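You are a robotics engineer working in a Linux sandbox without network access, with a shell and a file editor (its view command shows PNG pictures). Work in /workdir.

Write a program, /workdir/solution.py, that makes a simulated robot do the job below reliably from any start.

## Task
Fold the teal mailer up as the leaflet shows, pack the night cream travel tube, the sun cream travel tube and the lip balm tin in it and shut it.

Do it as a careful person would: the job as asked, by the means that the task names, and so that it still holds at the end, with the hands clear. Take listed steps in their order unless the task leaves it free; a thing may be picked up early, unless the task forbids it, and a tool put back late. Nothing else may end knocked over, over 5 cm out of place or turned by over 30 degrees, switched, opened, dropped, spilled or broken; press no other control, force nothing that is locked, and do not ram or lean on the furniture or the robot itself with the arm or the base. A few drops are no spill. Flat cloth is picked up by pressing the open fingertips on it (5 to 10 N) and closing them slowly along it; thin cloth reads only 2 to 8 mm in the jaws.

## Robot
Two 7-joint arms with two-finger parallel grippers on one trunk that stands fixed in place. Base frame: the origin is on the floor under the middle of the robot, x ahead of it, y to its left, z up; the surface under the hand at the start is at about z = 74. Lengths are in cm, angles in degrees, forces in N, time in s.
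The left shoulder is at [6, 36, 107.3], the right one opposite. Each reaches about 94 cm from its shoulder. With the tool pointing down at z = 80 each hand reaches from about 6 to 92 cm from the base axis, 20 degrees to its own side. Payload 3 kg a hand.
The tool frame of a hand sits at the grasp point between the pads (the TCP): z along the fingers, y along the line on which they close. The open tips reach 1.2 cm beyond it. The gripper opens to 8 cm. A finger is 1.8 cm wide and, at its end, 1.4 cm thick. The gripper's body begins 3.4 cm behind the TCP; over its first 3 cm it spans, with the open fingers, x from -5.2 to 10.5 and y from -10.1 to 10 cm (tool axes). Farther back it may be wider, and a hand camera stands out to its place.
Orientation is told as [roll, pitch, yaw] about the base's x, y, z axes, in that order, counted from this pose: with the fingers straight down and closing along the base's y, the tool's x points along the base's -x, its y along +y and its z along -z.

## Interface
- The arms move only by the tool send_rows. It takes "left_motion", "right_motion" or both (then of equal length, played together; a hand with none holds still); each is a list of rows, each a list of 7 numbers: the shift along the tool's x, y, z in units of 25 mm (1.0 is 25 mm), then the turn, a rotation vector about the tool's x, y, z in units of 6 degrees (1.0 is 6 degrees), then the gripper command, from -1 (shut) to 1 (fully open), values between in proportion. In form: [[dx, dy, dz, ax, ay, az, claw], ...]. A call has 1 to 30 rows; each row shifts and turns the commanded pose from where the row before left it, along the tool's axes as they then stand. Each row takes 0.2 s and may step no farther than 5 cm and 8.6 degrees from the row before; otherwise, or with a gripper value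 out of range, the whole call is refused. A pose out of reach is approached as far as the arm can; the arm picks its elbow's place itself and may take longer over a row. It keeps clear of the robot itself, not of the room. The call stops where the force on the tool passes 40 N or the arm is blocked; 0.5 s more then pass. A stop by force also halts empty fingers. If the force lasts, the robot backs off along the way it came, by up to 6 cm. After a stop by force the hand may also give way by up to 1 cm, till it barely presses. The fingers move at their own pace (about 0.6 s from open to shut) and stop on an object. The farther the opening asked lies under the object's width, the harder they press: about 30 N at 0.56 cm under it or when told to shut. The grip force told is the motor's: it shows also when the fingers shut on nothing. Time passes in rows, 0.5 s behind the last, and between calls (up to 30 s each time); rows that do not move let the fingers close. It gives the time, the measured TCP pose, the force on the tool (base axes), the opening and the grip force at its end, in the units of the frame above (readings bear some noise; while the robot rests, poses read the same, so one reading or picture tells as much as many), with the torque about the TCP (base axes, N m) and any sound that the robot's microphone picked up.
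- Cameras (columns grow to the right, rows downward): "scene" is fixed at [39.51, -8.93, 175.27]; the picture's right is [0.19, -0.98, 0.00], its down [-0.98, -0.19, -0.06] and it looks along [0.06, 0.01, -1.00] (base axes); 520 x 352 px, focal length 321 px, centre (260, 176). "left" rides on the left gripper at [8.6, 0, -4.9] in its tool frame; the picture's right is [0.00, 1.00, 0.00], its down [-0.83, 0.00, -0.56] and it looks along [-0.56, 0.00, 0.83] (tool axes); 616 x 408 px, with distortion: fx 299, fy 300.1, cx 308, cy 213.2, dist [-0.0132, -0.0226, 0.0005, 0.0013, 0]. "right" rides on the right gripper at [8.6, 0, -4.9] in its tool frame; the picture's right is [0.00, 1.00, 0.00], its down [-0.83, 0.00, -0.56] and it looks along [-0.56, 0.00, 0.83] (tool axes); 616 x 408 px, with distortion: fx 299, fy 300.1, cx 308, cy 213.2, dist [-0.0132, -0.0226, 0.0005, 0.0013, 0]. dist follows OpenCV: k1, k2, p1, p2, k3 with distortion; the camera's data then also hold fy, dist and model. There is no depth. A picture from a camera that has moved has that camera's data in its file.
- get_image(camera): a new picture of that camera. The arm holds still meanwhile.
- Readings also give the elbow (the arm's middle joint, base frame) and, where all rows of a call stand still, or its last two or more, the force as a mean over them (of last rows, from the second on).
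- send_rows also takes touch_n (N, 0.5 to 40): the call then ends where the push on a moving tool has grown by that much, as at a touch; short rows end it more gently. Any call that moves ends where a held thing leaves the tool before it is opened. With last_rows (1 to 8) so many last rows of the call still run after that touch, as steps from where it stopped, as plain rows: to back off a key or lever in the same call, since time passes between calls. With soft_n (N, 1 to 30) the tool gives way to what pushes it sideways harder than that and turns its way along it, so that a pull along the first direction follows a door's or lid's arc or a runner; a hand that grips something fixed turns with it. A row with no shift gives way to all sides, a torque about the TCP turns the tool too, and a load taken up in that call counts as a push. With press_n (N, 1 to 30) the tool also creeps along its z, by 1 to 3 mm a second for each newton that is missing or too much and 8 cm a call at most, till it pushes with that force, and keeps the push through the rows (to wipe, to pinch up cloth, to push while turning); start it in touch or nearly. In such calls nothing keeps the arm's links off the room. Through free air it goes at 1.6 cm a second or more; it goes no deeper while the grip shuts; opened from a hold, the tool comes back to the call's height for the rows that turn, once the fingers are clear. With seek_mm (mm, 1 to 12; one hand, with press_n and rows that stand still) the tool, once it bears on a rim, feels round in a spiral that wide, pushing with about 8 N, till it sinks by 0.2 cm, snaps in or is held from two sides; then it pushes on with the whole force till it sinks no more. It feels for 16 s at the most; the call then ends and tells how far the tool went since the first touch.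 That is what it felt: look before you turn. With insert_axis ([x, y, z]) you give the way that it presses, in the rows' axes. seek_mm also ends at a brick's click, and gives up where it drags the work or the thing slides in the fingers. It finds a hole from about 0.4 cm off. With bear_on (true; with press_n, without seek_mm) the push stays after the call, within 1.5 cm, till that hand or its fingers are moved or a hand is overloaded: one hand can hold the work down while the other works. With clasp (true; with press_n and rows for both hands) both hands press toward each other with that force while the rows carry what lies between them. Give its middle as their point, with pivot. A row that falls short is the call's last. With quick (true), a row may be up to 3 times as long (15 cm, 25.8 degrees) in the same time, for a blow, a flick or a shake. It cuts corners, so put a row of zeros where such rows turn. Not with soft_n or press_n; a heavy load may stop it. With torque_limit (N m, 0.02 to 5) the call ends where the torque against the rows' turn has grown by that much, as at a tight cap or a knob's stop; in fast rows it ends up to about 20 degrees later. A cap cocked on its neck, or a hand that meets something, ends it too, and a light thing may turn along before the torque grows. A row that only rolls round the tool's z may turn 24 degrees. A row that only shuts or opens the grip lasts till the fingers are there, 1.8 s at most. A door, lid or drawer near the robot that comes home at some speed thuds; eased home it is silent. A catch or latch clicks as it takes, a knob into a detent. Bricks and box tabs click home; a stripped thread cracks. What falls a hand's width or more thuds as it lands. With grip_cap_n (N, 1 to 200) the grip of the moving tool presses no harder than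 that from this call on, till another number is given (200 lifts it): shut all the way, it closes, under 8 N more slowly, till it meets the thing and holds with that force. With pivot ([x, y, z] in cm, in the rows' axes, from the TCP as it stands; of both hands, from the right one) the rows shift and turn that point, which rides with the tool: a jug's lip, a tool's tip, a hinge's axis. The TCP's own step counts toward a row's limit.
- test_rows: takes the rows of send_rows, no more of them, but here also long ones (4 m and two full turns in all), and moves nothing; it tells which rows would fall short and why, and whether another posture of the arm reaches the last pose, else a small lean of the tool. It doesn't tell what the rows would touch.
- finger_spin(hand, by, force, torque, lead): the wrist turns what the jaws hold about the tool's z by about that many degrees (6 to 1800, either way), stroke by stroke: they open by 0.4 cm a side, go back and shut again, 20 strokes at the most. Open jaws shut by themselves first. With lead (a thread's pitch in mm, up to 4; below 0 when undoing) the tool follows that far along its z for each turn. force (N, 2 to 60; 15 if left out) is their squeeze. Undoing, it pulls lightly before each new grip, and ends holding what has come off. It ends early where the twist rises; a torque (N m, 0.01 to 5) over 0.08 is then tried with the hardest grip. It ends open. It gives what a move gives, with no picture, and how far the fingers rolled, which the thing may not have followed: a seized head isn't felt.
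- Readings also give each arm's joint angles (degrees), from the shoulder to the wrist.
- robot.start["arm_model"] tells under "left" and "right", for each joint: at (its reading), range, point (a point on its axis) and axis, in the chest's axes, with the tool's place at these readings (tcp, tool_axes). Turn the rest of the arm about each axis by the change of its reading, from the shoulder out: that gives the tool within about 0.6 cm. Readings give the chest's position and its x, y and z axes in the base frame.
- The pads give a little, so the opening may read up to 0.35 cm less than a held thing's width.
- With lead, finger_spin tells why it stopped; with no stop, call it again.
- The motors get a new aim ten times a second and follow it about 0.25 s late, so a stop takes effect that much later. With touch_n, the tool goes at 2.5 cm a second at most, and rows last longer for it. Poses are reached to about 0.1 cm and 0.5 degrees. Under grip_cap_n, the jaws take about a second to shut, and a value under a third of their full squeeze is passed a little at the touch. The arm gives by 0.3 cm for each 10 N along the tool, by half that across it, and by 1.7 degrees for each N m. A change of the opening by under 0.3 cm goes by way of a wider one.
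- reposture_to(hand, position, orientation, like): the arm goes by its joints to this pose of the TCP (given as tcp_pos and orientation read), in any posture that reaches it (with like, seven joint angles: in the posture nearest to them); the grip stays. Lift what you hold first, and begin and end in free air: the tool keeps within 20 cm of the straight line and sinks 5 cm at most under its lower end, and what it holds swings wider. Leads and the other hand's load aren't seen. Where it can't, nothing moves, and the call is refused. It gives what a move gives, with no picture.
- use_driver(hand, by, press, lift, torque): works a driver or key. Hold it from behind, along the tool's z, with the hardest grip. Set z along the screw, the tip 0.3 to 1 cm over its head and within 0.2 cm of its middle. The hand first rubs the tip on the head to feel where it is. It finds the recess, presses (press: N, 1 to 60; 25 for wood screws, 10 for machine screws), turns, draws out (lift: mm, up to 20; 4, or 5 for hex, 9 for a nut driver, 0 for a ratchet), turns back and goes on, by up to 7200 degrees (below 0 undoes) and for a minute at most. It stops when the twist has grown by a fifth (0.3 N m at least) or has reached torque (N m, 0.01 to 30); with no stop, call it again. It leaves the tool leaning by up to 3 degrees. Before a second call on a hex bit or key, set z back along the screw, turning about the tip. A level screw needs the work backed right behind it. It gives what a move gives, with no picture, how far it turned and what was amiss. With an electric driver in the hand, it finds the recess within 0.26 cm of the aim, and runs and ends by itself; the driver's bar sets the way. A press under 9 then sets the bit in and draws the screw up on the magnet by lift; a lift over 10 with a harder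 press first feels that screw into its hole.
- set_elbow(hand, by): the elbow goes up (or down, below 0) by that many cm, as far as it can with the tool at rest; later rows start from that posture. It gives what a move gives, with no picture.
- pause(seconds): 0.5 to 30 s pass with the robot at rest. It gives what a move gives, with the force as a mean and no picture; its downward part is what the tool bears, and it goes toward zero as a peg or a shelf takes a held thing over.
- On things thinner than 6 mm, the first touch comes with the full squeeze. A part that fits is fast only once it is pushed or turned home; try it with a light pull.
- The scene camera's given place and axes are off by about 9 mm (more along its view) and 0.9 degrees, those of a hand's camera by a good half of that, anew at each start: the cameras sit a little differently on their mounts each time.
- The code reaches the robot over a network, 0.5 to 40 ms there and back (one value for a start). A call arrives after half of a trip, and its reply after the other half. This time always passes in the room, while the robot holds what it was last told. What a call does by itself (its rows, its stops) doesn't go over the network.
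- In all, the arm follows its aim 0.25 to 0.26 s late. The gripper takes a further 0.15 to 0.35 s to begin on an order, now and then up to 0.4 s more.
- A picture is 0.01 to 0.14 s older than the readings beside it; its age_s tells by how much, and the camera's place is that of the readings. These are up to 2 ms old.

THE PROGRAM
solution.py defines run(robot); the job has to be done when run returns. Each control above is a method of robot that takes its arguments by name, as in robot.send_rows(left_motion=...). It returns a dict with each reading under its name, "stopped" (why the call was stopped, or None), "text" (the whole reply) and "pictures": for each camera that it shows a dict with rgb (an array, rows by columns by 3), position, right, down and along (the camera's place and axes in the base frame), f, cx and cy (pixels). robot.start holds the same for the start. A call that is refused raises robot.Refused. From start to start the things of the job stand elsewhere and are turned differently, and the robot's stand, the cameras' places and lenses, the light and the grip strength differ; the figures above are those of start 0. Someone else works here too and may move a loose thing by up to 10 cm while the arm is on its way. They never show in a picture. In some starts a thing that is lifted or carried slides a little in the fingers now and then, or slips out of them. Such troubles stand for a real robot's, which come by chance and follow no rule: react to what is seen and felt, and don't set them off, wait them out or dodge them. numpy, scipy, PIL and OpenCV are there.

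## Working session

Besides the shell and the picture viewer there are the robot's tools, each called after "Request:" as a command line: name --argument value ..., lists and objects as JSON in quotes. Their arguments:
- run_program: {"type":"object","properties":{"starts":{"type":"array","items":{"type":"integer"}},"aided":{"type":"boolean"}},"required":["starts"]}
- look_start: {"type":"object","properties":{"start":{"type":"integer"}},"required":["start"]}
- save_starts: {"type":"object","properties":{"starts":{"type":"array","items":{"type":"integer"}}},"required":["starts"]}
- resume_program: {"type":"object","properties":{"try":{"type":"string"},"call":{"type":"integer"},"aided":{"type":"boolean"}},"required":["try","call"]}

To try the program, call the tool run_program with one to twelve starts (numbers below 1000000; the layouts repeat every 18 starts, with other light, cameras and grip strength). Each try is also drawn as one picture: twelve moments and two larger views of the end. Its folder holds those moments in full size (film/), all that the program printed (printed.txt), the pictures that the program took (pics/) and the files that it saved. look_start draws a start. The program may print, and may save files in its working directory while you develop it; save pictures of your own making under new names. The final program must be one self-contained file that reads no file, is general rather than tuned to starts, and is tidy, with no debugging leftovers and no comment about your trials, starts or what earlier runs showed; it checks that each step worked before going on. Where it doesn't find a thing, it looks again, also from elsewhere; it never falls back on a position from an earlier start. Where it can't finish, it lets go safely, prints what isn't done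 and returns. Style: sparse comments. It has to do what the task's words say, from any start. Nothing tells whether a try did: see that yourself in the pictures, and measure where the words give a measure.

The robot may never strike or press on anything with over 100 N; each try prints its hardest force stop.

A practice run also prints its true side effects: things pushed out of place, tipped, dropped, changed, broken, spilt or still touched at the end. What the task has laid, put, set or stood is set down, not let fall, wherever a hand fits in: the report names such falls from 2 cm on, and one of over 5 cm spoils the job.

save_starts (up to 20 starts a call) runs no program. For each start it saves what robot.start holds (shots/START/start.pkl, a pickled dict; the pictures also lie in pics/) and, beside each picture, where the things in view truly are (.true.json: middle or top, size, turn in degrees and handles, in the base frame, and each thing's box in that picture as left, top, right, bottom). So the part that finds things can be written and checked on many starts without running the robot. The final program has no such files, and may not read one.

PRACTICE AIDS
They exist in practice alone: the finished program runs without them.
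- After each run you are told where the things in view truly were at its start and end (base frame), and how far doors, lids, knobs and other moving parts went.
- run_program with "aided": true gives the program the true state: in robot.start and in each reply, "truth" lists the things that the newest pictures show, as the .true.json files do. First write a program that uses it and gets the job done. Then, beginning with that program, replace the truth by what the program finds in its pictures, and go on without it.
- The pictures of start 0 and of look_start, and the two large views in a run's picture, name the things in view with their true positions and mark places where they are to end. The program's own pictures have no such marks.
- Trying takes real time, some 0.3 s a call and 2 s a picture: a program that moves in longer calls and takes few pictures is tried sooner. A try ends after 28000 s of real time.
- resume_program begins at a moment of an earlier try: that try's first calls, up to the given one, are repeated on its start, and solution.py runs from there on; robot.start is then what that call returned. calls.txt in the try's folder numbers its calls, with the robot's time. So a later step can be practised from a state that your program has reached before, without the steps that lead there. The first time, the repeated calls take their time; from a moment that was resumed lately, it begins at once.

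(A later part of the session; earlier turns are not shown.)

```bash
cd /workdir && cat src/10_core.py src/20_model.py
```

```text
"""Folds the mailer, packs the three items into it and shuts it. Lengths in cm, angles in degrees."""
from itertools import product

import cv2
import numpy as np
from scipy.ndimage import map_coordinates
from scipy.optimize import nnls
from scipy.spatial.transform import Rotation
from scipy.stats import siegelslopes

X, Y, Z = np.eye(3)
DOWN = np.diag([-1.0, 1.0, -1.0])
SIDE = {'left': 1, 'right': -1}
OTHER = {'left': 'right', 'right': 'left'}

# Points of the finger ends in the tool frame; the camera is on the side of TRAIL.
TIP = np.array([0, 0, 1.23])
LEAD = np.array([-0.88, 0, 1.23])
TRAIL = np.array([0.88, 0, 1.23])
CAMERA_AT = np.array([8.6, 0, -4.9])
CAMERA_AXES = np.array([[0, -.827, -.562], [1, 0, 0], [0, -.562, .827]])


class Trouble(Exception):
    """A step went wrong; it may be tried again."""


class GiveUp(Exception):
    """The job cannot be finished."""


def vec(*a):
    return np.array(a, float)


def norm(a):
    return float(np.linalg.norm(a))


def unit(a):
    return np.asarray(a, float) / norm(a)


def cos(a):
    return np.cos(np.radians(a))


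def sin(a):
    return np.sin(np.radians(a))


def wrap(a):
    return (a + 180) % 360 - 180


def heading(d):
    return float(np.degrees(np.arctan2(d[1], d[0])))


def level(a):
    return vec(cos(a), sin(a), 0)


def from_rotvec(v):
    return cv2.Rodrigues(np.radians(np.asarray(v, float)))[0]


def rot(axis, deg):
    return from_rotvec(unit(axis) * deg)


def rotvec(R):
    return np.degrees(Rotation.from_matrix(R).as_rotvec())


def lean(out, deg=0, roll=0):
    """Tool axes: camera towards out, wrist leaning that way by deg and sideways by roll."""
    out = unit(out)
    return rot(np.cross(Z, out), deg) @ np.column_stack([out, np.cross(out, Z), -Z]) @ rot(X, roll)


def split(R, hand):
    """A tool orientation as its yaw, within the range of that wrist, and its tilt."""
    axis = np.cross(Z, -R[:, 2])
    tilt = np.zeros(3) if norm(axis) < 1e-9 else unit(axis) * np.degrees(np.arctan2(norm(axis), -R[2, 2]))
    middle = -76 * SIDE[hand]
    return np.r_[middle + wrap(heading(-from_rotvec(-tilt) @ R[:, 0]) - middle), tilt]


def join(q):
    return from_rotvec(q[1:]) @ rot(Z, q[0]) @ DOWN


def eased(p, R, width):
    """Poses that come down on this one ever more slowly."""
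    return [(p + z * Z, R, width) for z in (2.6, 1.2, .45, .1, 0)]


class Frame:
    """A level frame; that of the mailer also holds the angles of its creases."""

    def __init__(self, origin, yaw, angles=None):
        self.origin, self.yaw, self.R = np.array(origin, float), float(wrap(yaw)), rot(Z, yaw)
        self.angles = angles or {}

    def world(self, p):
        return self.origin + np.asarray(p, float) @ self.R.T

    def local(self, p):
        return (np.asarray(p, float) - self.origin) @ self.R

    def put(self, p, R, width=None, point=TIP):
        """The tool pose that brings a point of the tool to p."""
        R = self.R @ R
        return self.world(p) - R @ point, R, width

    def turned(self, about, deg):
        return Frame(about + rot(Z, deg) @ (self.origin - about), self.yaw + deg, self.angles)

    def angle(self, name):
        return self.angles.get(name, 0)

    def moved(self, shift):
        return Frame(self.origin + shift, self.yaw, self.angles)

    def bent(self, angles):
        return Frame(self.origin, self.yaw, {**self.angles, **angles})


class Hands:
    def __init__(self, robot):
        self.robot, self.read = robot, dict(robot.start)
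        self.aim = {h: self.pose(h) for h in SIDE}
        self.grip = {h: self.width(h) for h in SIDE}
        self.bearing = None

    def pose(self, h):
        R = Rotation.from_euler('xyz', self.read[h + '_orientation'], degrees=True).as_matrix()
        return vec(*self.read[h + '_tcp_pos']), R @ DOWN

    def point(self, h, point=TIP):
        p, R = self.pose(h)
        return p + R @ point

    def force(self, h):
        return vec(*self.read[h + '_ft_force'])

    def width(self, h):
        return self.read[h + '_gripper_width']

    def call(self, name, **args):
        try:
            reply = getattr(self.robot, name)(**args)
        except self.robot.Refused as refusal:
            raise Trouble(str(refusal))
        self.read.update(reply)
        return reply

    def plan(self, ways, step, turn):
        """Cuts the ways between poses into steps of one row each."""
        now = {h: (self.aim[h][0], split(self.aim[h][1], h), self.grip[h]) for h in ways}
        steps = {h: [] for h in ways}
        for goals in zip(*ways.values()):
            new = {h: (np.array(p, float), split(R, h), now[h][2] if w is None else w) for h, (p, R, w) in zip(ways, goals)}
            n = max(max(norm(new[h][0] - now[h][0]) / step, norm(new[h][1] - now[h][1]) / turn) for h in ways)
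            n = max(1, int(np.ceil(n - 1e-6)))
            for h in ways:
                (p0, q0, _), (p1, q1, w) = now[h], new[h]
                steps[h] += [(p0 + (p1 - p0) * t, join(q0 + (q1 - q0) * t), w) for t in np.arange(1, n + 1) / n]
            now = new
        return steps

    def rows(self, h, steps):
        rows, (p0, R0) = [], self.aim[h]
        for p, R, w in steps:
            rows.append([*map(float, R0.T @ (p - p0) / 2.5), *map(float, rotvec(R0.T @ R) / 6), float(np.clip(w / 4 - 1, -1, 1))])
            p0, R0 = p, R
        return rows

    def move(self, ways, step=3.0, turn=7.0, miss=3.0, may_stop=False, **options):
        """Plays poses (position, axes, opening) with one hand or both; False if an allowed stop ended them."""
        steps = self.plan(ways, step, turn)
        for i in range(0, len(next(iter(steps.values()))), 30):
            part = {h: steps[h][i:i + 30] for h in ways}
            reply = self.call('send_rows', **{h + '_motion': self.rows(h, part[h]) for h in ways}, **options)
            off = max(norm(self.pose(h)[0] - part[h][-1][0]) for h in ways)
            cut = reply['stopped'] or off > (.4 if 'out of reach' in reply['text'] else 2) and 'press_n' not in options
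            for h in ways:
                self.aim[h], self.grip[h] = self.pose(h) if cut or 'press_n' in options else part[h][-1][:2], part[h][-1][2]
            if reply['stopped'] and not (may_stop or 'touch_n' in options):
                raise Trouble(reply['stopped'])
            if cut and not reply['stopped'] and max(norm(self.aim[h][0] - ways[h][-1][0]) for h in ways) > miss:
                raise Trouble('a pose was out of reach')
            if cut:
                return not reply['stopped']
        return True

    def go(self, h, *poses, **options):
        return self.move({h: poses}, **options)

    def stay(self, hands, rows, width=None, **options):
        hands = [hands] if isinstance(hands, str) else hands
        return self.move({h: [(*self.aim[h], width)] * rows for h in hands}, **options)

    def press(self, h, force, rows=7):
        """Presses straight down; the push stays until the hand is moved."""
        self.bearing = h if self.bearing is None or self.force(self.bearing)[2] < 4 else self.bearing
        return self.stay(h, rows, press_n=force, insert_axis=[*map(float, -self.aim[h][1][2])])

    def away(self, shifts, **options):
        """Moves hands off what they touch."""
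        self.move({h: [(self.aim[h][0] + d, self.aim[h][1], None)] for h, d in shifts.items()}, miss=np.inf, **options)
        for h in shifts:
            self.aim[h] = self.pose(h)

    def straighten(self, h, p, R):
        """Brings an arm that has wound itself up, or is stuck short of this pose, back to its plain posture."""
        plain = vec(20, -5, -7, 129, 0, 56, -76)
        if norm(self.pose(h)[0] - self.aim[h][0]) > .35 or norm(rotvec(self.pose(h)[1].T @ self.aim[h][1])) > 1.5:
            log('   resync', h, self.pose(h)[0] - self.aim[h][0], rotvec(self.pose(h)[1].T @ self.aim[h][1]))  #DBG
            self.aim[h] = self.pose(h)
        if norm(self.pose(h)[0] - p) > 3 or max(abs(self.read[h + '_joint angles'] - plain)[[0, 2, 4]]) > 40:
            orientation = Rotation.from_matrix(R @ DOWN).as_euler('xyz', degrees=True)
            self.call('reposture_to', hand=h, position=p.tolist(), orientation=orientation.tolist(), like=plain.tolist())
            self.aim[h] = self.pose(h)


def mirrored(half):
    return half + [(-x, y) for x, y in half[::-1]]


def side_panels(s):
    def part(parent, hinge, outline):
        return parent, (s * hinge, 0), s * X, [(s * x, y) for x, y in outline]

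    ear = [(9, 5.9), (14.2, 5.9), (14.2, 9.2), (11.9, 10.8), (9, 10.9)]
    return {('front ear', s): part('front', 9, [(x, -y) for x, y in ear]),
            ('back ear', s): part('back', 9, ear),
            ('outer', s): part('base', 9.33, [(9.33, -5.8), (14.82, -5.8), (14.82, 5.8), (9.33, 5.8)]),
            ('top', s): part(('outer', s), 14.82, [(14.82, -5.4), (15.5, -5.4), (15.5, 5.4), (14.82, 5.4)]),
            ('inner', s): part(('top', s), 15.5, [(15.5, -5.3), (20.8, -5.05), (20.8, 5.05), (15.5, 5.3)]),
            ('wing', s): part('lid', 8.2, [(8.2, 11.2), (10.3, 12.3), (11.65, 13.9), (12.75, 15.9), (12.75, 19.8), (8.2, 21.5)])}


# The flat blank: x to the right, y towards the lid. Each panel: parent, point on its crease, way out from it, outline.
PANELS = {
    'base': (None, None, None, mirrored([(9.33, -5.65), (9.33, 5.65)])),
    'front': ('base', (0, -5.65), -Y, mirrored([(.01, -10), (.8, -10.35), (1.1, -11.1), (9, -11.1), (9, -5.65)])),
    'back': ('base', (0, 5.65), Y, mirrored([(9, 5.65), (9, 11.15)])),
    'lid': ('back', (0, 11.15), Y, mirrored([(8.2, 11.15), (8.2, 22.1)])),
    'tuck': ('lid', (0, 22.1), Y, mirrored([(7.7, 22.1), (7.7, 25.4), (7.05, 26.35), (6.1, 27)])),
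    **side_panels(1), **side_panels(-1)}


def folded(angles):
    """For each panel, the turn and shift that take it from the flat blank to its folded place."""
    places = {}
    for name, (parent, crease, out, _) in PANELS.items():
        R, t = places.get(parent, (np.eye(3), np.zeros(3)))
        if angles.get(name):
            c, turn = vec(*crease, .15), from_rotvec((out[1] * angles[name], -out[0] * angles[name], 0))
            R, t = R @ turn, t + R @ (c - turn @ c)
        places[name] = R, t
    return places
```

```bash
cd /workdir && cat src/30_vision.py src/35_things.py
```

```text
class View:
    """A hand camera's picture; fix is the error of that camera's mount (turn, shift, focal scale)."""

    def __init__(self, hand, picture, width, fix):
        self.hand, self.fix, self.data = hand, fix, picture
        self.rgb = cv2.GaussianBlur(np.asarray(picture['rgb'], np.float32), (0, 0), .7)
        self.size = self.rgb.shape[1::-1]
        self.axes = np.column_stack([picture[k] for k in ('right', 'down', 'along')])
        self.free = np.zeros(self.rgb.shape[:2], np.uint8)
        self.free[4:-4, 4:-4] = 1
        for s in (1, -1):
            finger = [(x, s * (width / 2 + y), z) for x in (-1.5, 1.5) for y, z in ((-.5, 1.7), (2, 1.7), (3.4, -1.5), (3.4, -3), (-.5, -3))]
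            self.paint(self.free, cv2.convexHull(np.float32(self.lens((np.array(finger) - CAMERA_AT) @ CAMERA_AXES))), 0)
        r, g, b = self.rgb.transpose(2, 0, 1)
        self.teal = ((g - r > .1 * (g + r) + 2) & (b - r > .04 * (b + r))).astype(np.uint8)
        self.solid = filled(self.teal)
        self.gap = distance(1 - self.solid) - distance(self.solid) + self.solid - .5

    @staticmethod
    def paint(image, outline, value):
        cv2.fillPoly(image, [np.int32(np.clip(outline, -2000, 2000).reshape(-1, 2) * 16)], value, shift=4)

    def pose(self):
        return self.data['position'] + self.axes @ self.fix[3:6], self.axes @ from_rotvec(self.fix[:3])

    def lens(self, q):
        d = self.data
        x, y = (np.clip(q[..., i] / np.maximum(q[..., 2], 1e-3), -1.4, 1.4) for i in (0, 1))
        k1, k2, p1, p2, k3 = d.get('dist', np.zeros(5))
        rr = np.minimum(x * x + y * y, 2)
        k = (1 + rr * (k1 + rr * (k2 + rr * k3))) * (1 + self.fix[6] / 100)
        return np.stack([d['cx'] + d['f'] * (x * k + 2 * p1 * x * y + p2 * (rr + 2 * x * x)),
                         d['cy'] + d.get('fy', d['f']) * (y * k + 2 * p2 * x * y + p1 * (rr + 2 * y * y))], -1) - .5

    def project(self, points):
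        at, axes = self.pose()
        return self.lens((points - at) @ axes)

    @staticmethod
    def sample(image, pixels):
        return map_coordinates(image, [pixels[..., 1], pixels[..., 0]], np.float32, order=1)

    def cast(self, pixels, z):
        """Where the rays through these pixels meet the height z."""
        d, (at, axes), k = self.data, self.pose(), 1 + self.fix[6] / 100
        K = np.array([[d['f'] * k, 0, d['cx']], [0, d.get('fy', d['f']) * k, d['cy']], [0, 0, 1]])
        flat = cv2.undistortPoints(np.float64(pixels).reshape(-1, 1, 2) + .5, K, np.float64(d.get('dist', np.zeros(5))))[:, 0]
        rays = np.column_stack([flat, np.ones(len(flat))]) @ axes.T
        return at + rays * ((z - at[2]) / np.minimum(rays[:, 2], -.05))[:, None]


def distance(mask):
    return cv2.distanceTransform(np.uint8(mask), cv2.DIST_L2, cv2.DIST_MASK_PRECISE)


def disc(size):
    return cv2.getStructuringElement(cv2.MORPH_ELLIPSE, (size, size))


def filled(mask):
    mask = cv2.morphologyEx(mask, cv2.MORPH_CLOSE, disc(5))
    return cv2.drawContours(mask, cv2.findContours(mask, cv2.RETR_EXTERNAL, cv2.CHAIN_APPROX_SIMPLE)[0], -1, 1, -1)


def along_outline(outline, step=.6):
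    corners = np.array(outline + outline[:1], float)
    return np.vstack([a + (b - a) * (np.arange(n)[:, None] + .5) / n
                      for a, b in zip(corners, corners[1:]) for n in [int(norm(b - a) / step) + 1]])


def inside_outline(outline, step=2.2):
    corners = np.float32(outline)
    spans = [np.arange(a + ((b - a) % step) / 2, b, step) for a, b in zip(corners.min(0), corners.max(0))]
    return np.array([(x, y) for x in spans[0] for y in spans[1] if cv2.pointPolygonTest(corners, (float(x), float(y)), False) >= 0]).reshape(-1, 2)


CORNERS = {name: np.array(panel[3], float) for name, panel in PANELS.items()}
BORDERS = {name: along_outline(panel[3]) for name, panel in PANELS.items()}
FACES = {name: inside_outline(panel[3]) for name, panel in PANELS.items()}


def spots(box, which, eye=None):
    """Points of the panels in the base frame; with eye, on the faces that are turned to it."""
    out = []
    for name, (R, t) in folded(box.angles).items():
        R, t = box.R @ R, box.world(t)
        z = .15 if eye is None else .3 * (R[:, 2] @ (eye - t) > 0)
        out.append(which[name] @ R[:, :2].T + z * R[:, 2] + t)
    return out


def drawn(view, box):
    panels = spots(box, CORNERS, view.pose()[0])
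    pixels, image = view.project(np.vstack(panels)), np.zeros_like(view.free)
    for outline in np.split(pixels, np.cumsum([len(p) for p in panels])[:-1]):
        view.paint(image, outline, 1)
    return filled(image)


def mismatch(views, box, scale=None):
    """The share of the mailer's outline area on which pictures and model disagree."""
    wrong = area = 0
    for view in views:
        model = drawn(view, box)
        near = cv2.dilate(model, np.ones((61, 61))) if scale is None else 1
        wrong += np.minimum(abs(view.gap[((model ^ view.solid) & view.free & near) > 0]) / 3, 1).sum()
        area += (model & view.free).sum()
    return wrong / (scale or max(area, 1))


def search(views, box, reach, turns, step):
    """The place within reach where most of the model falls on teal."""
    grid = np.arange(-reach, reach + .01, step)
    shifts = np.array([(x, y, 0) for x in grid for y in grid])
    best = (-np.inf, box)
    for turn in turns:
        turned = box.turned(box.origin, turn)
        points, score = np.vstack(spots(turned, FACES))[None] + shifts[:, None], 0
        for view in views:
            pixels = np.clip(view.project(points), 0, np.subtract(view.size, 1)).astype(int)
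            score = score + np.where(view.free, view.solid, .6)[pixels[..., 1], pixels[..., 0]].mean(1)
        score = score - 2e-4 * np.linalg.norm(shifts, axis=1) - 2e-5 * abs(turn)
        best = max(best, (score.max(), turned.moved(shifts[score.argmax()])), key=lambda b: b[0])
    return best[1]


def scan(views, box, names):
    """Tries each crease through its whole range."""
    for name in names:
        now = box.angles.get(name, 0)
        tries = [box.bent({name: a}) for a in [now, *range(-15, 125, 15)]]
        box = min(tries, key=lambda b: mismatch(views, b, 1) + .6 * abs(b.angles[name] - now))
    return box


def refine(views, box, names=(), fixes=(), widths=(8, 5, 3, 2, 1.2, .8, .8, .8), height=0):
    """Lays the model's outline on the pictures'; fixes are camera errors to be found along with it."""
    start = np.r_[box.origin, box.yaw, [box.angles.get(n, 0) for n in names], np.ravel(fixes)]
    prior = np.r_[start[:4 + len(names)], np.zeros(7 * len(fixes))]
    spread = np.r_[20, 20, max(height, 1e-3), 30, [8] * len(names), [.6, .6, .6, .6, .6, .6, .3] * len(fixes)]

    def made(p):
        for fix, new in zip(fixes, p[4 + len(names):].reshape(-1, 7)):
            fix[:] = new
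        return Frame(p[:3], p[3], {**box.angles, **dict(zip(names, p[4:]))})

    def pixels(b):
        return [v.project(np.vstack(spots(b, BORDERS, v.pose()[0]))) for v in views]

    p = start
    for width in widths:
        b = made(p)
        used = [(v.sample(distance(drawn(v, b)), uv) < 1.7) & (v.sample(v.free, uv) > .99) for v, uv in zip(views, pixels(b))]

        def misses(q):
            return np.concatenate([v.sample(v.gap, uv[u]) for v, uv, u in zip(views, pixels(made(q)), used)])

        r = misses(p)
        steps = np.minimum(spread / 8, np.r_[.1, .1, .1, .3, np.ones(len(p) - 4)])
        J = np.column_stack([(misses(p + d) - r) / d.sum() for d in np.diag(steps)])
        w = .3 / (1 + (r / width) ** 2) ** 2
        p = p - np.linalg.solve(J.T @ (w[:, None] * J) + np.diag(spread ** -2.), J.T @ (w * r) + (p - prior) / spread ** 2)
    box = made(p)
    box.fit = float(np.mean(abs(r) < 1.5)) if len(r) > 40 else 0
    return box


def locate(views, box, names=()):
    """The mailer's place and the angles of the named creases, starting from where it is thought to be."""
    found = refine(views, box, names)
    if found.fit < .85 or mismatch(views, found) > .01:
        coarse = search(views, search(views, box, 13.5, range(-48, 49, 8), 1.5), 1.5, range(-6, 7, 3), .5)
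        for start in (found, refine(views, coarse, widths=(5, 3, 2, 1.2))):
            other = refine(views, scan(views, start, names), names)
            found = min(found, other, key=lambda b: mismatch(views, b, 1))
    found.misfit = mismatch(views, found)
    return found


def best_fit(views, guesses, names):
    """The first guess that fits well once refined, else the best of a wider search."""
    for guess in guesses:
        found = refine(views, guess, names)
        found.misfit = mismatch(views, found)
        if found.fit > .8 and found.misfit < .012:
            return found
    return min((locate(views, guess, names) for guess in guesses), key=lambda box: mismatch(views, box, 1))


class Table:
    """The near edge of the table top and the room on it, told by the colour around the blank."""
    STEP, CORNER = .25, vec(15, -80)

    def __init__(self, views, box, items):
        self.z = box.origin[2]
        cells = np.stack(np.meshgrid(np.arange(380), np.arange(640), indexing='ij'), -1) * self.STEP + self.CORNER
        points, bare, seen = np.dstack([cells, np.full(cells.shape[:2], self.z)]), 0, 0
        for view in views:
            off = distance(1 - drawn(view, box))
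            ring = (off > 8) & (off < 45) & (view.free > 0)
            if ring.sum() > 2000:
                tint = np.log(cv2.GaussianBlur(view.rgb, (0, 0), 1) + 8)
                tint -= np.median(tint[ring], 0)
                alike = np.linalg.norm(tint - tint.mean(2, keepdims=True), axis=2) < .05
                pixels = view.project(points)
                shown = view.sample(view.free, pixels) > .5
                bare, seen = bare + shown * view.sample(np.uint8(alike), pixels), seen + shown
        parts = cv2.connectedComponentsWithStats(cv2.morphologyEx(np.uint8(bare > .45 * seen), cv2.MORPH_OPEN, disc(7)))
        top = np.isin(parts[1], 1 + np.flatnonzero(parts[2][1:, cv2.CC_STAT_AREA] * self.STEP ** 2 > 150))
        loose = np.zeros(top.shape, np.uint8)
        for outline in spots(box, CORNERS):
            View.paint(loose, self.cell(outline)[:, ::-1], 1)
        loose = cv2.dilate(loose, disc(7))
        for item in items:
            cv2.circle(loose, np.int32(self.cell(item.origin)[::-1]), int(8 / self.STEP), 1, -1)
        first = top.argmax(0)
        use = np.flatnonzero((first > 3) & (abs(cells[0, :, 1]) < 45))
        use = use[(loose[first[use] - 3, use] == 0) & (seen[first[use] - 3, use] > 0)]
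        if len(use) < 60:
            raise Trouble('the table edge was not found')
        slope, x = siegelslopes(cells[first[use], use, 0] - self.STEP / 2, cells[0, use, 1])
        self.edge = Frame((x, 0, self.z), -np.degrees(np.arctan(slope)))
        before = self.edge.local(points)[..., 0] < 1
        clear = cv2.morphologyEx(top | loose | before, cv2.MORPH_CLOSE, disc(15))
        self.clear, self.support = distance(clear) * self.STEP, distance(clear & ~before) * self.STEP

    def cell(self, p):
        return (np.asarray(p)[..., :2] - self.CORNER) / self.STEP

    def room(self, points, standing=False):
        """The distance to the nearest fixed thing or table end; with standing, also to the near edge."""
        cells = self.cell(points).reshape(-1, 2)
        return map_coordinates(self.support if standing else self.clear, cells.T, order=1)


def ring(radius, centre, u, v):
    return [centre + radius * (u * cos(a) + v * sin(a)) for a in range(0, 360, 20)]


def golden(r, g, b):
    return r - b > .27 * (r + b) + 3


def violet(r, g, b):
    return b - g > .1 * (b + g) + 3


# The coloured part of each item, lying with its cap towards x; the colour test; the width in the jaws.
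TUBE = np.array(ring(1.25, vec(2.9, 0, 1.27), Y, Z)[:10] + [(-5, -1.9, .1), (-5, 1.9, .1)])
TIN = np.array(ring(2.2, .1 * Z, X, Y) + ring(2.2, 1.75 * Z, X, Y))
ITEMS = {'lip balm tin': (TIN, golden, 4.3), 'sun cream tube': (TUBE, golden, 2.9), 'night cream tube': (TUBE, violet, 2.9)}
AREAS = {'lip balm tin': 15, 'sun cream tube': 22, 'night cream tube': 22}


def coloured(view, name):
    r, g, b = view.rgb.transpose(2, 0, 1)
    return filled(cv2.morphologyEx(np.uint8(ITEMS[name][1](r, g, b) & (r > g) & (view.free > 0)), cv2.MORPH_OPEN, disc(3)))


def shape(points):
    """The convex outline of points seen from above, its middle and the heading of its long axis."""
    outline = cv2.convexHull(np.float32(points[:, :2]))
    m = cv2.moments(outline)
    return outline, vec(m['m10'], m['m01'], 0) / max(m['m00'], 1e-6), heading((m['mu20'] - m['mu02'], 2 * m['mu11'])) / 2


def sightings(view, name, floor):
    """The places at which coloured patches could be this item, with their likeness."""
    model, eye, z = ITEMS[name][0], view.pose()[0], floor + 1
    inside = cv2.erode(view.free, disc(5))
    for contour in cv2.findContours(coloured(view, name), cv2.RETR_EXTERNAL, cv2.CHAIN_APPROX_NONE)[0]:
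        pixels = contour[:, 0]
        if cv2.contourArea(contour) < 120 or not inside[pixels[:, 1], pixels[:, 0]].all():
            continue
        seen, middle, axis = shape(view.cast(pixels, z))
        options = []
        for yaw in (axis, axis + 180) if model is TUBE else (0,):
            item = Frame(middle + floor * Z, yaw)
            for _ in range(4):
                rays = item.world(model) - eye
                outline, centre, long = shape(eye + rays * ((z - eye[2]) / rays[:, 2])[:, None])
                item = item.moved(middle - centre).turned(middle, wrap(2 * (axis - long)) / 2 if model is TUBE else 0)
            both = cv2.intersectConvexConvex(seen, outline)[0]
            item.likeness = both / (cv2.contourArea(seen) + cv2.contourArea(outline) - both)
            item.range = norm(item.origin - eye) ** 2 / (eye[2] - floor)
            options.append((view.sample(view.rgb[..., 2], view.project(item.world([(4.2, 0, 1.6), (4.6, 0, 1.6)]))).mean(), item))
        yield max(options, key=lambda option: option[0])[1]


def find_item(views, name, floor):
    found = [item for view in views for item in sightings(view, name, floor) if item.likeness > .7]
    return max(found, key=lambda item: item.likeness - item.range / 300, default=None)
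```

```bash
cd /workdir && cat src/40_slide.py src/50_walls.py src/60_ears.py src/70_sides.py src/75_pack.py src/80_lid.py
```

```text
# Places on the right half of the flat blank where a finger can push: x, y, outward heading.
RIM = [(7, -11.1, -90), (14.2, -8.4, 0), (18.3, -5.17, -87), (20.8, 0, 0), (18.3, 5.17, 87), (14.2, 8.4, 0),
       (12.75, 17.8, 0), (10.9, 20.5, 69), (7.7, 24.4, 0), (4.5, 27, 90)]
RIM += [(-x, y, 180 - a) for x, y, a in RIM]
MIDDLE = vec(0, 5.5, 0)


def centred(middle, yaw):
    return Frame(middle - rot(Z, yaw) @ MIDDLE, yaw)


def between(a, b, t):
    return centred((1 - t) * a.world(MIDDLE) + t * b.world(MIDDLE), a.yaw + t * wrap(b.yaw - a.yaw))


def pusher(h, frames, place, table):
    """The heading of the camera for this hand at a rim place; None where it has no room or reach."""
    x, y, a = place
    tips = np.array([f.world(vec(x, y, 0) + 1.4 * level(a)) for f in frames])
    reach = np.linalg.norm(tips[:, :2] - (6, 36 * SIDE[h]), axis=1)
    if table.room(tips).min() < 1.8 or reach.min() < 28 or reach.max() > 78:
        return None
    camera = a if abs(wrap(frames[1].yaw + a - 90 * SIDE[h])) < 100 else a + 180
    corners = vec(x, y, 0) + 1.4 * level(a) + np.array([(10, 0, 0), (3, 10, 0), (3, -10, 0), (-3, 10, 0), (-3, -10, 0)]) @ rot(Z, camera).T
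    return camera if min(table.room(f.world(corners)).min() for f in frames) > .3 else None


def push_places(box, goal, table):
    """The two rim places from which the blank is best pushed to goal, with their cost."""
    frames = [between(box, goal, t) for t in (0, .5, 1)]
    rooms = [table.room(np.vstack(spots(between(box, goal, t), CORNERS))).min() for t in np.linspace(0, 1, 7)]
    best = (np.inf, None)
    if min(rooms) < min(rooms[0] - .1, 2):
        return best
    shift, spin, radius = goal.world(MIDDLE) - box.world(MIDDLE), np.radians(wrap(goal.yaw - box.yaw)), 13.5
    loads = [unit(np.r_[(shift @ f.R)[:2], radius * spin]) for f in frames]
    usable = [[(*place, camera) for place in RIM if (camera := pusher(h, frames, place, table)) is not None] for h in SIDE]
    for left, right in product(*usable):
        ends = np.array([f.world([[*left[:2], 0], [*right[:2], 0]]) for f in frames])
        span = norm(ends[0, 0] - ends[0, 1])
        slant = max(abs(wrap(heading(a - b) - 90)) for a, b in ends)
        if span < 22 or slant > 75:
            continue
        for cone in (3, 10, 17, 24, 31):
            pushes = [(vec(x, y, 0) - MIDDLE, -level(a + c)) for x, y, a, _ in (left, right) for c in (-cone, cone)]
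            A = np.array([[f[0], f[1], np.cross(p, f)[2] / radius] for p, f in pushes]).T
            fits = [nnls(A, w) for w in loads]
            if max(r for _, r in fits) < .02:
                cost = cone + max(slant - 50, 0) + 8 * max(x.sum() for x, _ in fits) + 30 * (span < 26)
                best = min(best, (cost, {'left': left, 'right': right}), key=lambda b: b[0])
                break
    return best


def plan_push(box, goal, table):
    """The next stroke: the blank is turned where there is most room, then brought to goal."""
    turn, now, end = wrap(goal.yaw - box.yaw), box.world(MIDDLE), goal.world(MIDDLE)
    aside = end + max(49 - end[0], 0) * X
    plans = []
    for most in (60, 45, 30, 15, 0):
        part = np.clip(turn, -most, most)
        for to in (end if abs(turn - part) < 4 else aside, vec(aside[0], *now[1:]), now):
            if abs(part) > 3 or norm(to - now) > (3 if to is not end else .2):
                cost, places = push_places(box, centred(to, box.yaw + part), table)
                plans.append((cost + .6 * abs(turn - part) + 15 * (to is not end) + norm(to - end), centred(to, box.yaw + part), places))
    cost, to, places = min(plans, key=lambda plan: plan[0], default=(0, None, None))
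    if places is None:
        raise Trouble('there is no room to push the blank')
    return to, places


def push_blank(H, box, goal, places):
    """Two fingertips, just clear of the table, push the flat blank by its rim."""
    def poses(t, off, z):
        f = between(box, goal, t)
        return {h: f.put(vec(x, y, z[h]) + (off + .88) * level(a), lean(level(camera)), 0) for h, (x, y, a, camera) in places.items()}

    hover = {h: .4 for h in SIDE}
    high, low = poses(0, 1, {h: 9 for h in SIDE}), poses(0, 1, hover)
    H.move({h: [high[h], *eased(*low[h])] for h in SIDE})
    n = int(np.ceil(max(norm(poses(1, 0, hover)[h][0] - poses(0, 0, hover)[h][0]) for h in SIDE) / 3))
    for i, (t, off) in enumerate([(0, 1), (0, 1), (0, 0)] + [(i / n, 0) for i in range(1, n + 1)]):
        heights = {h: box.local(H.point(h))[2] for h in SIDE}
        if any(heights[h] > .22 and H.force(h)[2] > 2.5 for h in SIDE):
            log('   riding at', t, heights)  #DBG
            break
        for h in SIDE:
            hover[h] -= (.9 if i == 0 else .4) * (heights[h] - .115 - .02 * max(H.force(h)[2] - 1, 0))
        if not H.move({h: [p] for h, p in poses(t, off, hover).items()}, step=.55 if off == 0 else .08, may_stop=True):
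            break
    H.away({h: 9 * Z for h in SIDE})


def hold(H, h, box, p, R, width, force, up=10):
    """Presses the card to the table."""
    p = vec(*p)
    H.go(h, box.put(p + up * Z, R, width, TRAIL), *eased(*box.put(p + .35 * Z, R, width, TRAIL)))
    H.press(h, force)


def arc(box, out, angles, radii, leans, xs, width=0):
    """Poses of a finger that pushes the front or back wall up from outside."""
    return [box.put(out * (5.65 + r * cos(a) + .15 * sin(a)) + x * X + Z * (.15 + r * sin(a) - .15 * cos(a)),
                    lean(out, tilt), width, LEAD) for a, r, tilt, x in zip(angles, radii, leans, xs)]


def fold_front(H, box):
    """The wall juts out over the table edge; a finger gets under it and folds it well past upright."""
    near = np.interp(box.origin[0], [39.3, 43.7], [1, 0])
    tilt, radius, depth = 33 - 18 * near, 4.6 + .25 * near, 1.9 + 1.3 * near
    H.go('right', *[box.put((0, -5.65 - r, z), lean(-Y, t), 4, LEAD)
                    for r, z, t in ((7.3, 8, .7 * tilt), (7.3, -depth, .75 * tilt), (radius, -depth, tilt))])
    hold(H, 'left', box, (0, 1.3, .3), lean(Y, 33), 8, 16)
    st(H, 'under', box)  #DBG
    angles = np.arange(0, 144, 6.)
    way = arc(box, -Y, angles, np.interp(angles, [0, 40, 140], [radius, 4.55, 4.4]),
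              np.interp(angles, [0, 30, 70, 140], [tilt + 2, 42 - 22 * near, 43, 42]), 0 * angles, 4)
    H.go('right', box.put((0, -5.65 - radius, -1), lean(-Y, tilt), 4, LEAD), *way, step=1)
    st(H, 'front over', box)  #DBG
    H.go('right', *way[:11:-2], box.put((0, -10, 9), lean(-Y, 25), 4, LEAD))
    H.away({'left': 12 * Z})
    H.away({'left': box.R @ vec(-20, 0, 8)})


def fold_back(H, box):
    """The tuck juts out over the table edge; lifting it folds the back wall, where the leverage is greatest."""
    hold(H, 'left', box, (14.8, -1.5, .3), lean(X, 33), 3.5, 14, up=14)
    near = np.interp(box.origin[0], [48, 53], [1, 0])
    tilt, depth = 33 - 11 * near, 2.3 + .8 * near
    H.go('right', *[box.put((4.5, y, z), lean(Y, t), 0, LEAD)
                    for y, z, t in ((28.3, 7, 10), (28.3, -depth, .6 * tilt), (25.9 + .2 * near, -depth, tilt))])
    st(H, 'under', box)  #DBG
    angles = np.arange(-4, 137, 4.)
    way = arc(box, Y, angles, np.interp(angles, [0, 25, 85, 124], [20.2 + .2 * near, 20, 19.5, 12.5]),
              np.interp(angles, [0, 40, 85, 105, 136], [tilt, 33, 52, 44, 32]), np.interp(angles, [50, 115], [4.5, -.5]))
    H.go('right', *way, miss=12)
    st(H, 'back over', box)  #DBG
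    reached = np.argmin([norm(p - H.aim['right'][0]) for p, _, _ in way])
    H.go('right', *way[reached - 1:15:-2], box.put((4.5, 20, 17), lean(Y, 30), 0, LEAD))
    H.away({'left': box.R @ vec(4, 0, 12)})


def pinch_front(H, h, box, x, tilt=0, depth=2.6):
    R, y = lean(-SIDE[h] * X, tilt), -5.65 - max(1.05, 3 * cos(box.angle('front')))
    H.go(h, box.put((x, y, 10), R, 5), box.put((x, y, 5.6 - depth), R, 5))
    H.go(h, box.put((x, -5.65, 5.6 - depth), R, 3), step=.5)
    H.stay(h, 4, 0)
    if H.width(h) > .9:
        raise Trouble('the front wall is not alone between the fingers')


def hold_front(H, h, box, x, tilt=25, depth=2.6):
    pinch_front(H, h, box, x, tilt, depth)
    H.press(h, 10, 6)
    st(H, 'hold', box, [h])  #DBG


def swung(box, pose, crease, deg):
    """A pose turned about the front or back crease."""
    c, R = box.world((0, crease, .15)), rot(box.R @ X, deg)
    return c + R @ (pose[0] - c), R @ pose[1], None


def release_front(H, h, box, loose, lift=.35):
    """A loose wall is led back before the fingers open, so that it does not shove the blank."""
    back = 16 * loose
    H.go(h, swung(box, (H.aim[h][0] + lift * Z, H.aim[h][1]), -5.65, back), turn=4)
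    H.stay(h, 3, 4)
    H.away({h: rot(box.R @ X, back) @ Z * 10})


def drag(H, box, goal, loose):
    """Slides the mailer to goal by its front wall."""
    pinch_front(H, 'right', box, 0, depth=3 if loose else 2.5)
    grip = box.local(H.aim['right'][0]), box.R.T @ H.aim['right'][1]
    turn, n = wrap(goal.yaw - box.yaw), 2 + int(abs(wrap(goal.yaw - box.yaw)) / 4.5 + norm(goal.origin - box.origin) / 4)
    frames = [Frame(box.origin + (goal.origin - box.origin) * t, box.yaw + turn * t) for t in np.linspace(0, 1, n)]
    H.go('right', *[f.put(grip[0] + .25 * Z, grip[1], 0, 0 * Z) for f in frames], goal.put(*grip, 0, 0 * Z))
    st(H, 'dragged', goal, ['right'])  #DBG
    release_front(H, 'right', goal, loose, 0)


def back_ear_way(box, s):
    """The outer finger of the open hand sweeps the ear round while the hand swings clear of the lid."""
    way, wall = [], box.angle('back')
    flat = (5.2, min(4.77 + (3.05 * cos(wall) - 1.15) / sin(wall), .8 + 9 * cos(wall) / sin(wall)), 3.2, 90, 5, 0)
    #            x     y    z  swing lean roll
    for x, y, z, swing, tilt, roll in ((14.0, 9.6, 9, 0, 30, 10), (13.1, 9.3, 2.3, 0, 30, 10), (13.1, 5.6, 2.3, 5, 28, 10),
                                       (12.6, 4.1, 2.4, 25, 24, 10), (11.5, 3.1, 2.5, 50, 14, 10), (9.9, 2.8, 2.6, 75, 6, 8),
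                                       (8.2, 3.0, 2.7, 90, 4, 5), (6.1, 3.8, 2.8, 90, 4, 0), *[flat] * 12,
                                       (6.3, 3.6, 3, 90, 4, 0), (9.5, 3, 3, 90, 4, 0), (10, 2.5, 9, 90, 4, 0)):
        R = lean(vec(s * cos(swing), -sin(swing), 0), tilt, -s * roll)
        way.append(box.put((s * x, y, z), R, 4, vec(0, -2 * s, 1.23)))
    return way


def front_ear_way(box, s):
    R, way = lean(s * X), []
    for e in range(0, 151, 15):
        push = vec(-s * sin(e), cos(e), 0)
        way.append(vec(9 * s, -5.65, 2.9) + 3.4 * vec(s * cos(e), sin(e), 0) - push * (.15 + .9 * abs(sin(e)) + 1.5 * abs(cos(e))))
    start, end = way[0] - 1.8 * Y, vec(11.8 * s, -2.4, 2.9)
    return [box.put(p, R, 0) for p in [start + 7 * Z, start, *way, way[7], end, end + 7 * Z]]


def across(box, s, x, y, z, tilt, width, edge):
    """Fingers closing across a side wall; the point is edge inwards of the middle between their tips."""
    return box.put((s * x, y, z), lean(-Y, 0, -s * tilt), width, vec(0, s * edge, 1.23))


def raise_way(box, s, angles):
    return [across(box, s, 9.33 + 10.8 * cos(a) + .15 * sin(a), np.interp(a, [20, 70], [-3.1, -1.5]),
                   .15 + 10.8 * sin(a) - .15 * cos(a), np.interp(a, [8, 30], [25, 35]), 0, 1.4) for a in angles]


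def lift_side(H, h, box):
    """The holder tips the box back so that a finger gets under the flat side, which is then raised."""
    s, holder = -SIDE[h], OTHER[h]
    H.away({holder: .35 * Z})
    flat = H.aim[holder]
    H.go(holder, *[swung(box, flat, 5.65, -a) for a in (7, 14, 21)])
    H.go(h, *[across(box, s, x, -3.1, z, tilt, 0, 1.4) for x, z, tilt in ((23, 9, 25), (23, 1.6, 25), (20.6, 1.6, 25), (20.2, 2, 28))])
    H.go(holder, *[swung(box, flat, 5.65, -a) for a in (14, 7, 0)])
    H.press(holder, 10, 5)
    H.go(h, *raise_way(box, s, (16, 24, 32, 45, 60, 75, 90)), step=1.5)
    st(H, 'lifted', box)  #DBG


def raise_side(H, h, box):
    """Raises a side that already stands ajar."""
    s = -SIDE[h]
    H.go(h, across(box, s, 22, -2.5, 15, 20, 0, 1.4), *eased(*across(box, s, 22.8, -3.1, 2.8, 30, 0, 1.4)))
    H.go(h, *raise_way(box, s, (16, 24, 35, 45, 60, 75, 90)), step=1.5)
    st(H, 'raised', box)  #DBG


def roll_side(H, h, box):
    """Rolls the inner wall over the ears, pinches the double wall and presses it home with the palm."""
    s = -SIDE[h]
    over = [across(box, s, 9.2 + r * cos(a) + .2 * sin(a), -1.5, 5.95 + r * sin(a) - .2 * cos(a), tilt, w, w / 2 + 1.4)
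            for a, r, tilt, w in ((105, 4.7, 35, 0), (120, 4.6, 32, 2), (135, 4.6, 28, 4), (150, 4.6, 22, 4))]
    down = [across(box, s, x, -1.5, z, tilt, 4, -2) for x, z, tilt in ((10.0, 5.6, 17), (9.7, 4.6, 12), (9.6, 3.6, 6), (9.8, 1.8, 0))]
    H.go(h, *over, *down, step=1)
    st(H, 'rolled', box)  #DBG
    H.go(h, across(box, s, 9, -1.5, 1.7, 0, 0, 0), step=.5)
    H.stay(h, 4, 0)
    st(H, 'pinched', box)  #DBG
    H.stay(h, 3, 2)
    H.press(h, 12)
    st(H, 'seated', box)  #DBG
    H.stay(h, 2, 4)
    H.away({h: 9 * Z})


def brace(H, box):
    """The level left hand draws the left back ear forward, which sets the back wall upright, and bears on both left ears."""
    corner = vec(-.9, -3.4, 1.23)

    def pose(x, y, z, roll):
        return box.put((-x, y, z), lean(X, -82) @ rot(Z, -roll), 6.8, corner)

    H.go('left', box.put((-30, -6, 23), lean(-Y), 6.8), pose(17, 6.6, 12, 4), pose(14, 6.6, 6.4, 4), pose(8.1, 6.6, 6.4, 4))
    H.press('left', 6, 8)
    st(H, 'touch', box, ['left'])  #DBG
    for y, roll in ((5.8, 4), (5, 4), (4.2, 2), (3.4, 0)):
        z = box.local(H.point('left', corner))[2]
        H.go('left', pose(8.1, y, z, roll), step=.15, press_n=6, insert_axis=(-H.aim['left'][1][2]).tolist())
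    H.press('left', 16, 8)
    st(H, 'braced', box)  #DBG


# Where each item is to lie in the box, in the order of packing.
SLOTS = {'lip balm tin': (0, -2.9), 'sun cream tube': (3.95, .2), 'night cream tube': (-3.95, .2)}


def spine(name, item):
    return item.world(np.outer(np.linspace(-4, 4, 5) * (ITEMS[name][0] is TUBE), X))


def apart(a, b):
    return float(np.linalg.norm(np.atleast_2d(a)[:, None, :2] - np.atleast_2d(b)[:, :2], axis=2).min())


def grip_pose(h, name, item, others):
    """A tube is gripped across its middle, the tin so that the fingers have most room."""
    if ITEMS[name][0] is TUBE:
        middle = 180 - 76 * SIDE[h]
        return item.world((.3, 0, 1.85)), lean(level(middle + np.clip(wrap(item.yaw - middle), -155, 155)))

    def room(a):
        return min(apart([item.origin + s * 4.2 * level(a + 90) for s in (1, -1)], others), 5) - abs(a - 180) / 200

    return item.world((0, 0, 1.85)), lean(level(max((180, 140, 220, 100, 260), key=room)))


def parking_place(name, item, others, sweep, table):
    """The nearest place on the item's side where it is out of the way."""
    side, first = np.sign(item.origin[1]), max(table.edge.origin[0] + 8, 46)
    places = np.array([(x, side * y, table.z) for x in np.arange(first, 70) for y in np.arange(37, 54)])
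    costs = [norm(p - item.origin) + 9 * max(7 - room, 0) + 9 * max(33 - apart(p, sweep), 0)
             + 9 * max(9 - apart(spine(name, Frame(p, 180)), others), 0) + .5 * abs(p[0] - 56)
             for p, room in zip(places, table.room(places, standing=True))]
    return Frame(places[np.argmin(costs)], 180)


def seat(view, name):
    """The picture row at which the coloured part of the held item begins."""
    u, v = int(view.data['cx']), int(view.data['cy'])
    return int(np.argmax(coloured(view, name)[v + 20:, u - 12:u + 12].mean(1) > .5))


def covered(view, box, name):
    """The places in the box, a ninth of a square centimetre each, that show the colour of this item."""
    places = np.array([(x / 3, y / 3, 1.4) for x in range(-25, 26) for y in range(-15, 17)])
    return places[view.sample(coloured(view, name), view.project(box.world(places))) > .5]


def free_slot(name, taken):
    x, y = SLOTS[name]
    return min((x, -x, 0), key=lambda x: max((abs(taken[:, 0] - x) < 1.2).sum(), 25)), y


def lid_point(along, deep, angle):
    """A place on the lid, seen from the side; angle counts from upright."""
    return vec(0, 5.65, 5.65) + along * vec(0, -sin(angle), cos(angle)) - deep * vec(0, cos(angle), sin(angle))


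def fold_wing(H, h, box):
    """The hand reaches in from the side, sweeps the wing round and pinches it flat against the lid."""
    s = -SIDE[h]

    def pose(x, y, width=3.4, z=12.4):
        return box.put((s * x, y, z), lean(s * X, 72), width, LEAD + vec(0, width / 2 * s, 0))

    sweep = [(8.2 + 3.6 * cos(w) + .15 * sin(w), 6.9 - 3.6 * sin(w) + .15 * cos(w)) for w in (0, 20, 40, 60, 80)]
    H.go(h, pose(18, 10, z=18), pose(15, 10), pose(11.8, 10))
    H.go(h, *[pose(x, y) for x, y in [*sweep, (8.3, 2.8), (7.4, 2.5), (5.4, 2.5)]], step=1.2)
    H.go(h, pose(5.4, 3.9, 2.2), step=.4)
    H.go(h, pose(5.4, 5.65, 0), step=.4)
    H.stay(h, 5)
    st(H, 'wing pinched', box)  #DBG
    H.go(h, pose(5.4, 3.2), step=.4)
    H.go(h, pose(6, 2.8), pose(13, 2.8), pose(18, 2.8, z=18), step=1.5)


def fold_tuck(H, box):
    """The right hand grips the tuck by its corner, creases it and brings the lid halfway down."""
    def pose(lid, fold, width=0, back=0):
        turn, R = rot(X, lid + fold), lean(X, 68)
        return box.put(lid_point(10.95, 0, lid) + turn @ (vec(5.6, 0, 2.1) - back * R[:, 2]), turn @ R, width)

    lid, fold = (box.angle(name) * (box.angle(name) > 8) for name in ('lid', 'tuck'))
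    H.go('right', pose(lid, fold, 5, 9), pose(lid, fold, 5))
    H.stay('right', 4, 0)
    H.press('right', 5, 5)
    st(H, 'tuck held', box, ['right'])  #DBG
    way = ((0, 26), (0, 52), (2, 76), (10, 55), (20, 42), (30, 36), (40, 32), (48, 28))
    H.go('right', *[pose(a, b) for a, b in way if a > lid or fold == 0], step=1, turn=5)
    st(H, 'tuck carried', box, ['right'])  #DBG


def shut_lid(H, box, held):
    """The left hand backs the box and presses the lid, while a right finger steers the tuck in behind the front wall."""
    def press(angle, back=0):
        slope = 90 - angle + np.degrees(np.arcsin((.15 - .2 * cos(angle) + 1.3 * sin(angle)) / 8))
        return box.put(vec(-1, 5.85, 4.35) + back * vec(0, .65, .76), rot(X, -slope) @ lean(-X, 12), 8, TIP + 4 * Y)

    def push(angle, fold, radius, off=0):
        p = lid_point(10.95 + radius * cos(fold) + (.15 + off) * sin(fold), radius * sin(fold) - (.15 + off) * cos(fold), angle)
        return box.put(p + np.interp(angle, [58, 68], [.35, 0]) * Y, lean(-Y, np.interp(angle + fold, [110, 170], [10, 35])), 0, LEAD)

    H.go('left', press(50, 8), press(50, 2))
    H.go('left', press(52), step=1)
    st(H, 'lid met', box)  #DBG
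    if held:
        H.stay('right', 3, 4)
        H.away({'right': Z - 9 * H.aim['right'][1][:, 2]})
    H.go('left', press(58), step=1)
    H.go('right', box.put((14, -14, 20), lean(X, 10), 0), box.put((0, -14, 18), lean(-Y, 10), 0), push(58, 35, 3.5, 2))
    H.go('right', *[push(58, fold, r) for fold, r in ((50, 3.5), (65, 3.5), (80, 3.5), (95, 3.3), (116, 3.2))], step=1)
    st(H, 'tuck pushed', box)  #DBG
    for angle, fold, r in ((63, 115, 3), (68, 111, 2.6), (73, 107, 2.2)):
        H.move({'right': [push(angle, fold, r)], 'left': [press(angle)]}, step=1)
        st(H, 'down', box)  #DBG
    H.away({'right': box.R @ vec(0, -5, 3)})
    H.go('left', press(80), press(86), press(91), step=.5, turn=3)
    st(H, 'shut', box)  #DBG
    H.go('left', press(91, 6))
```

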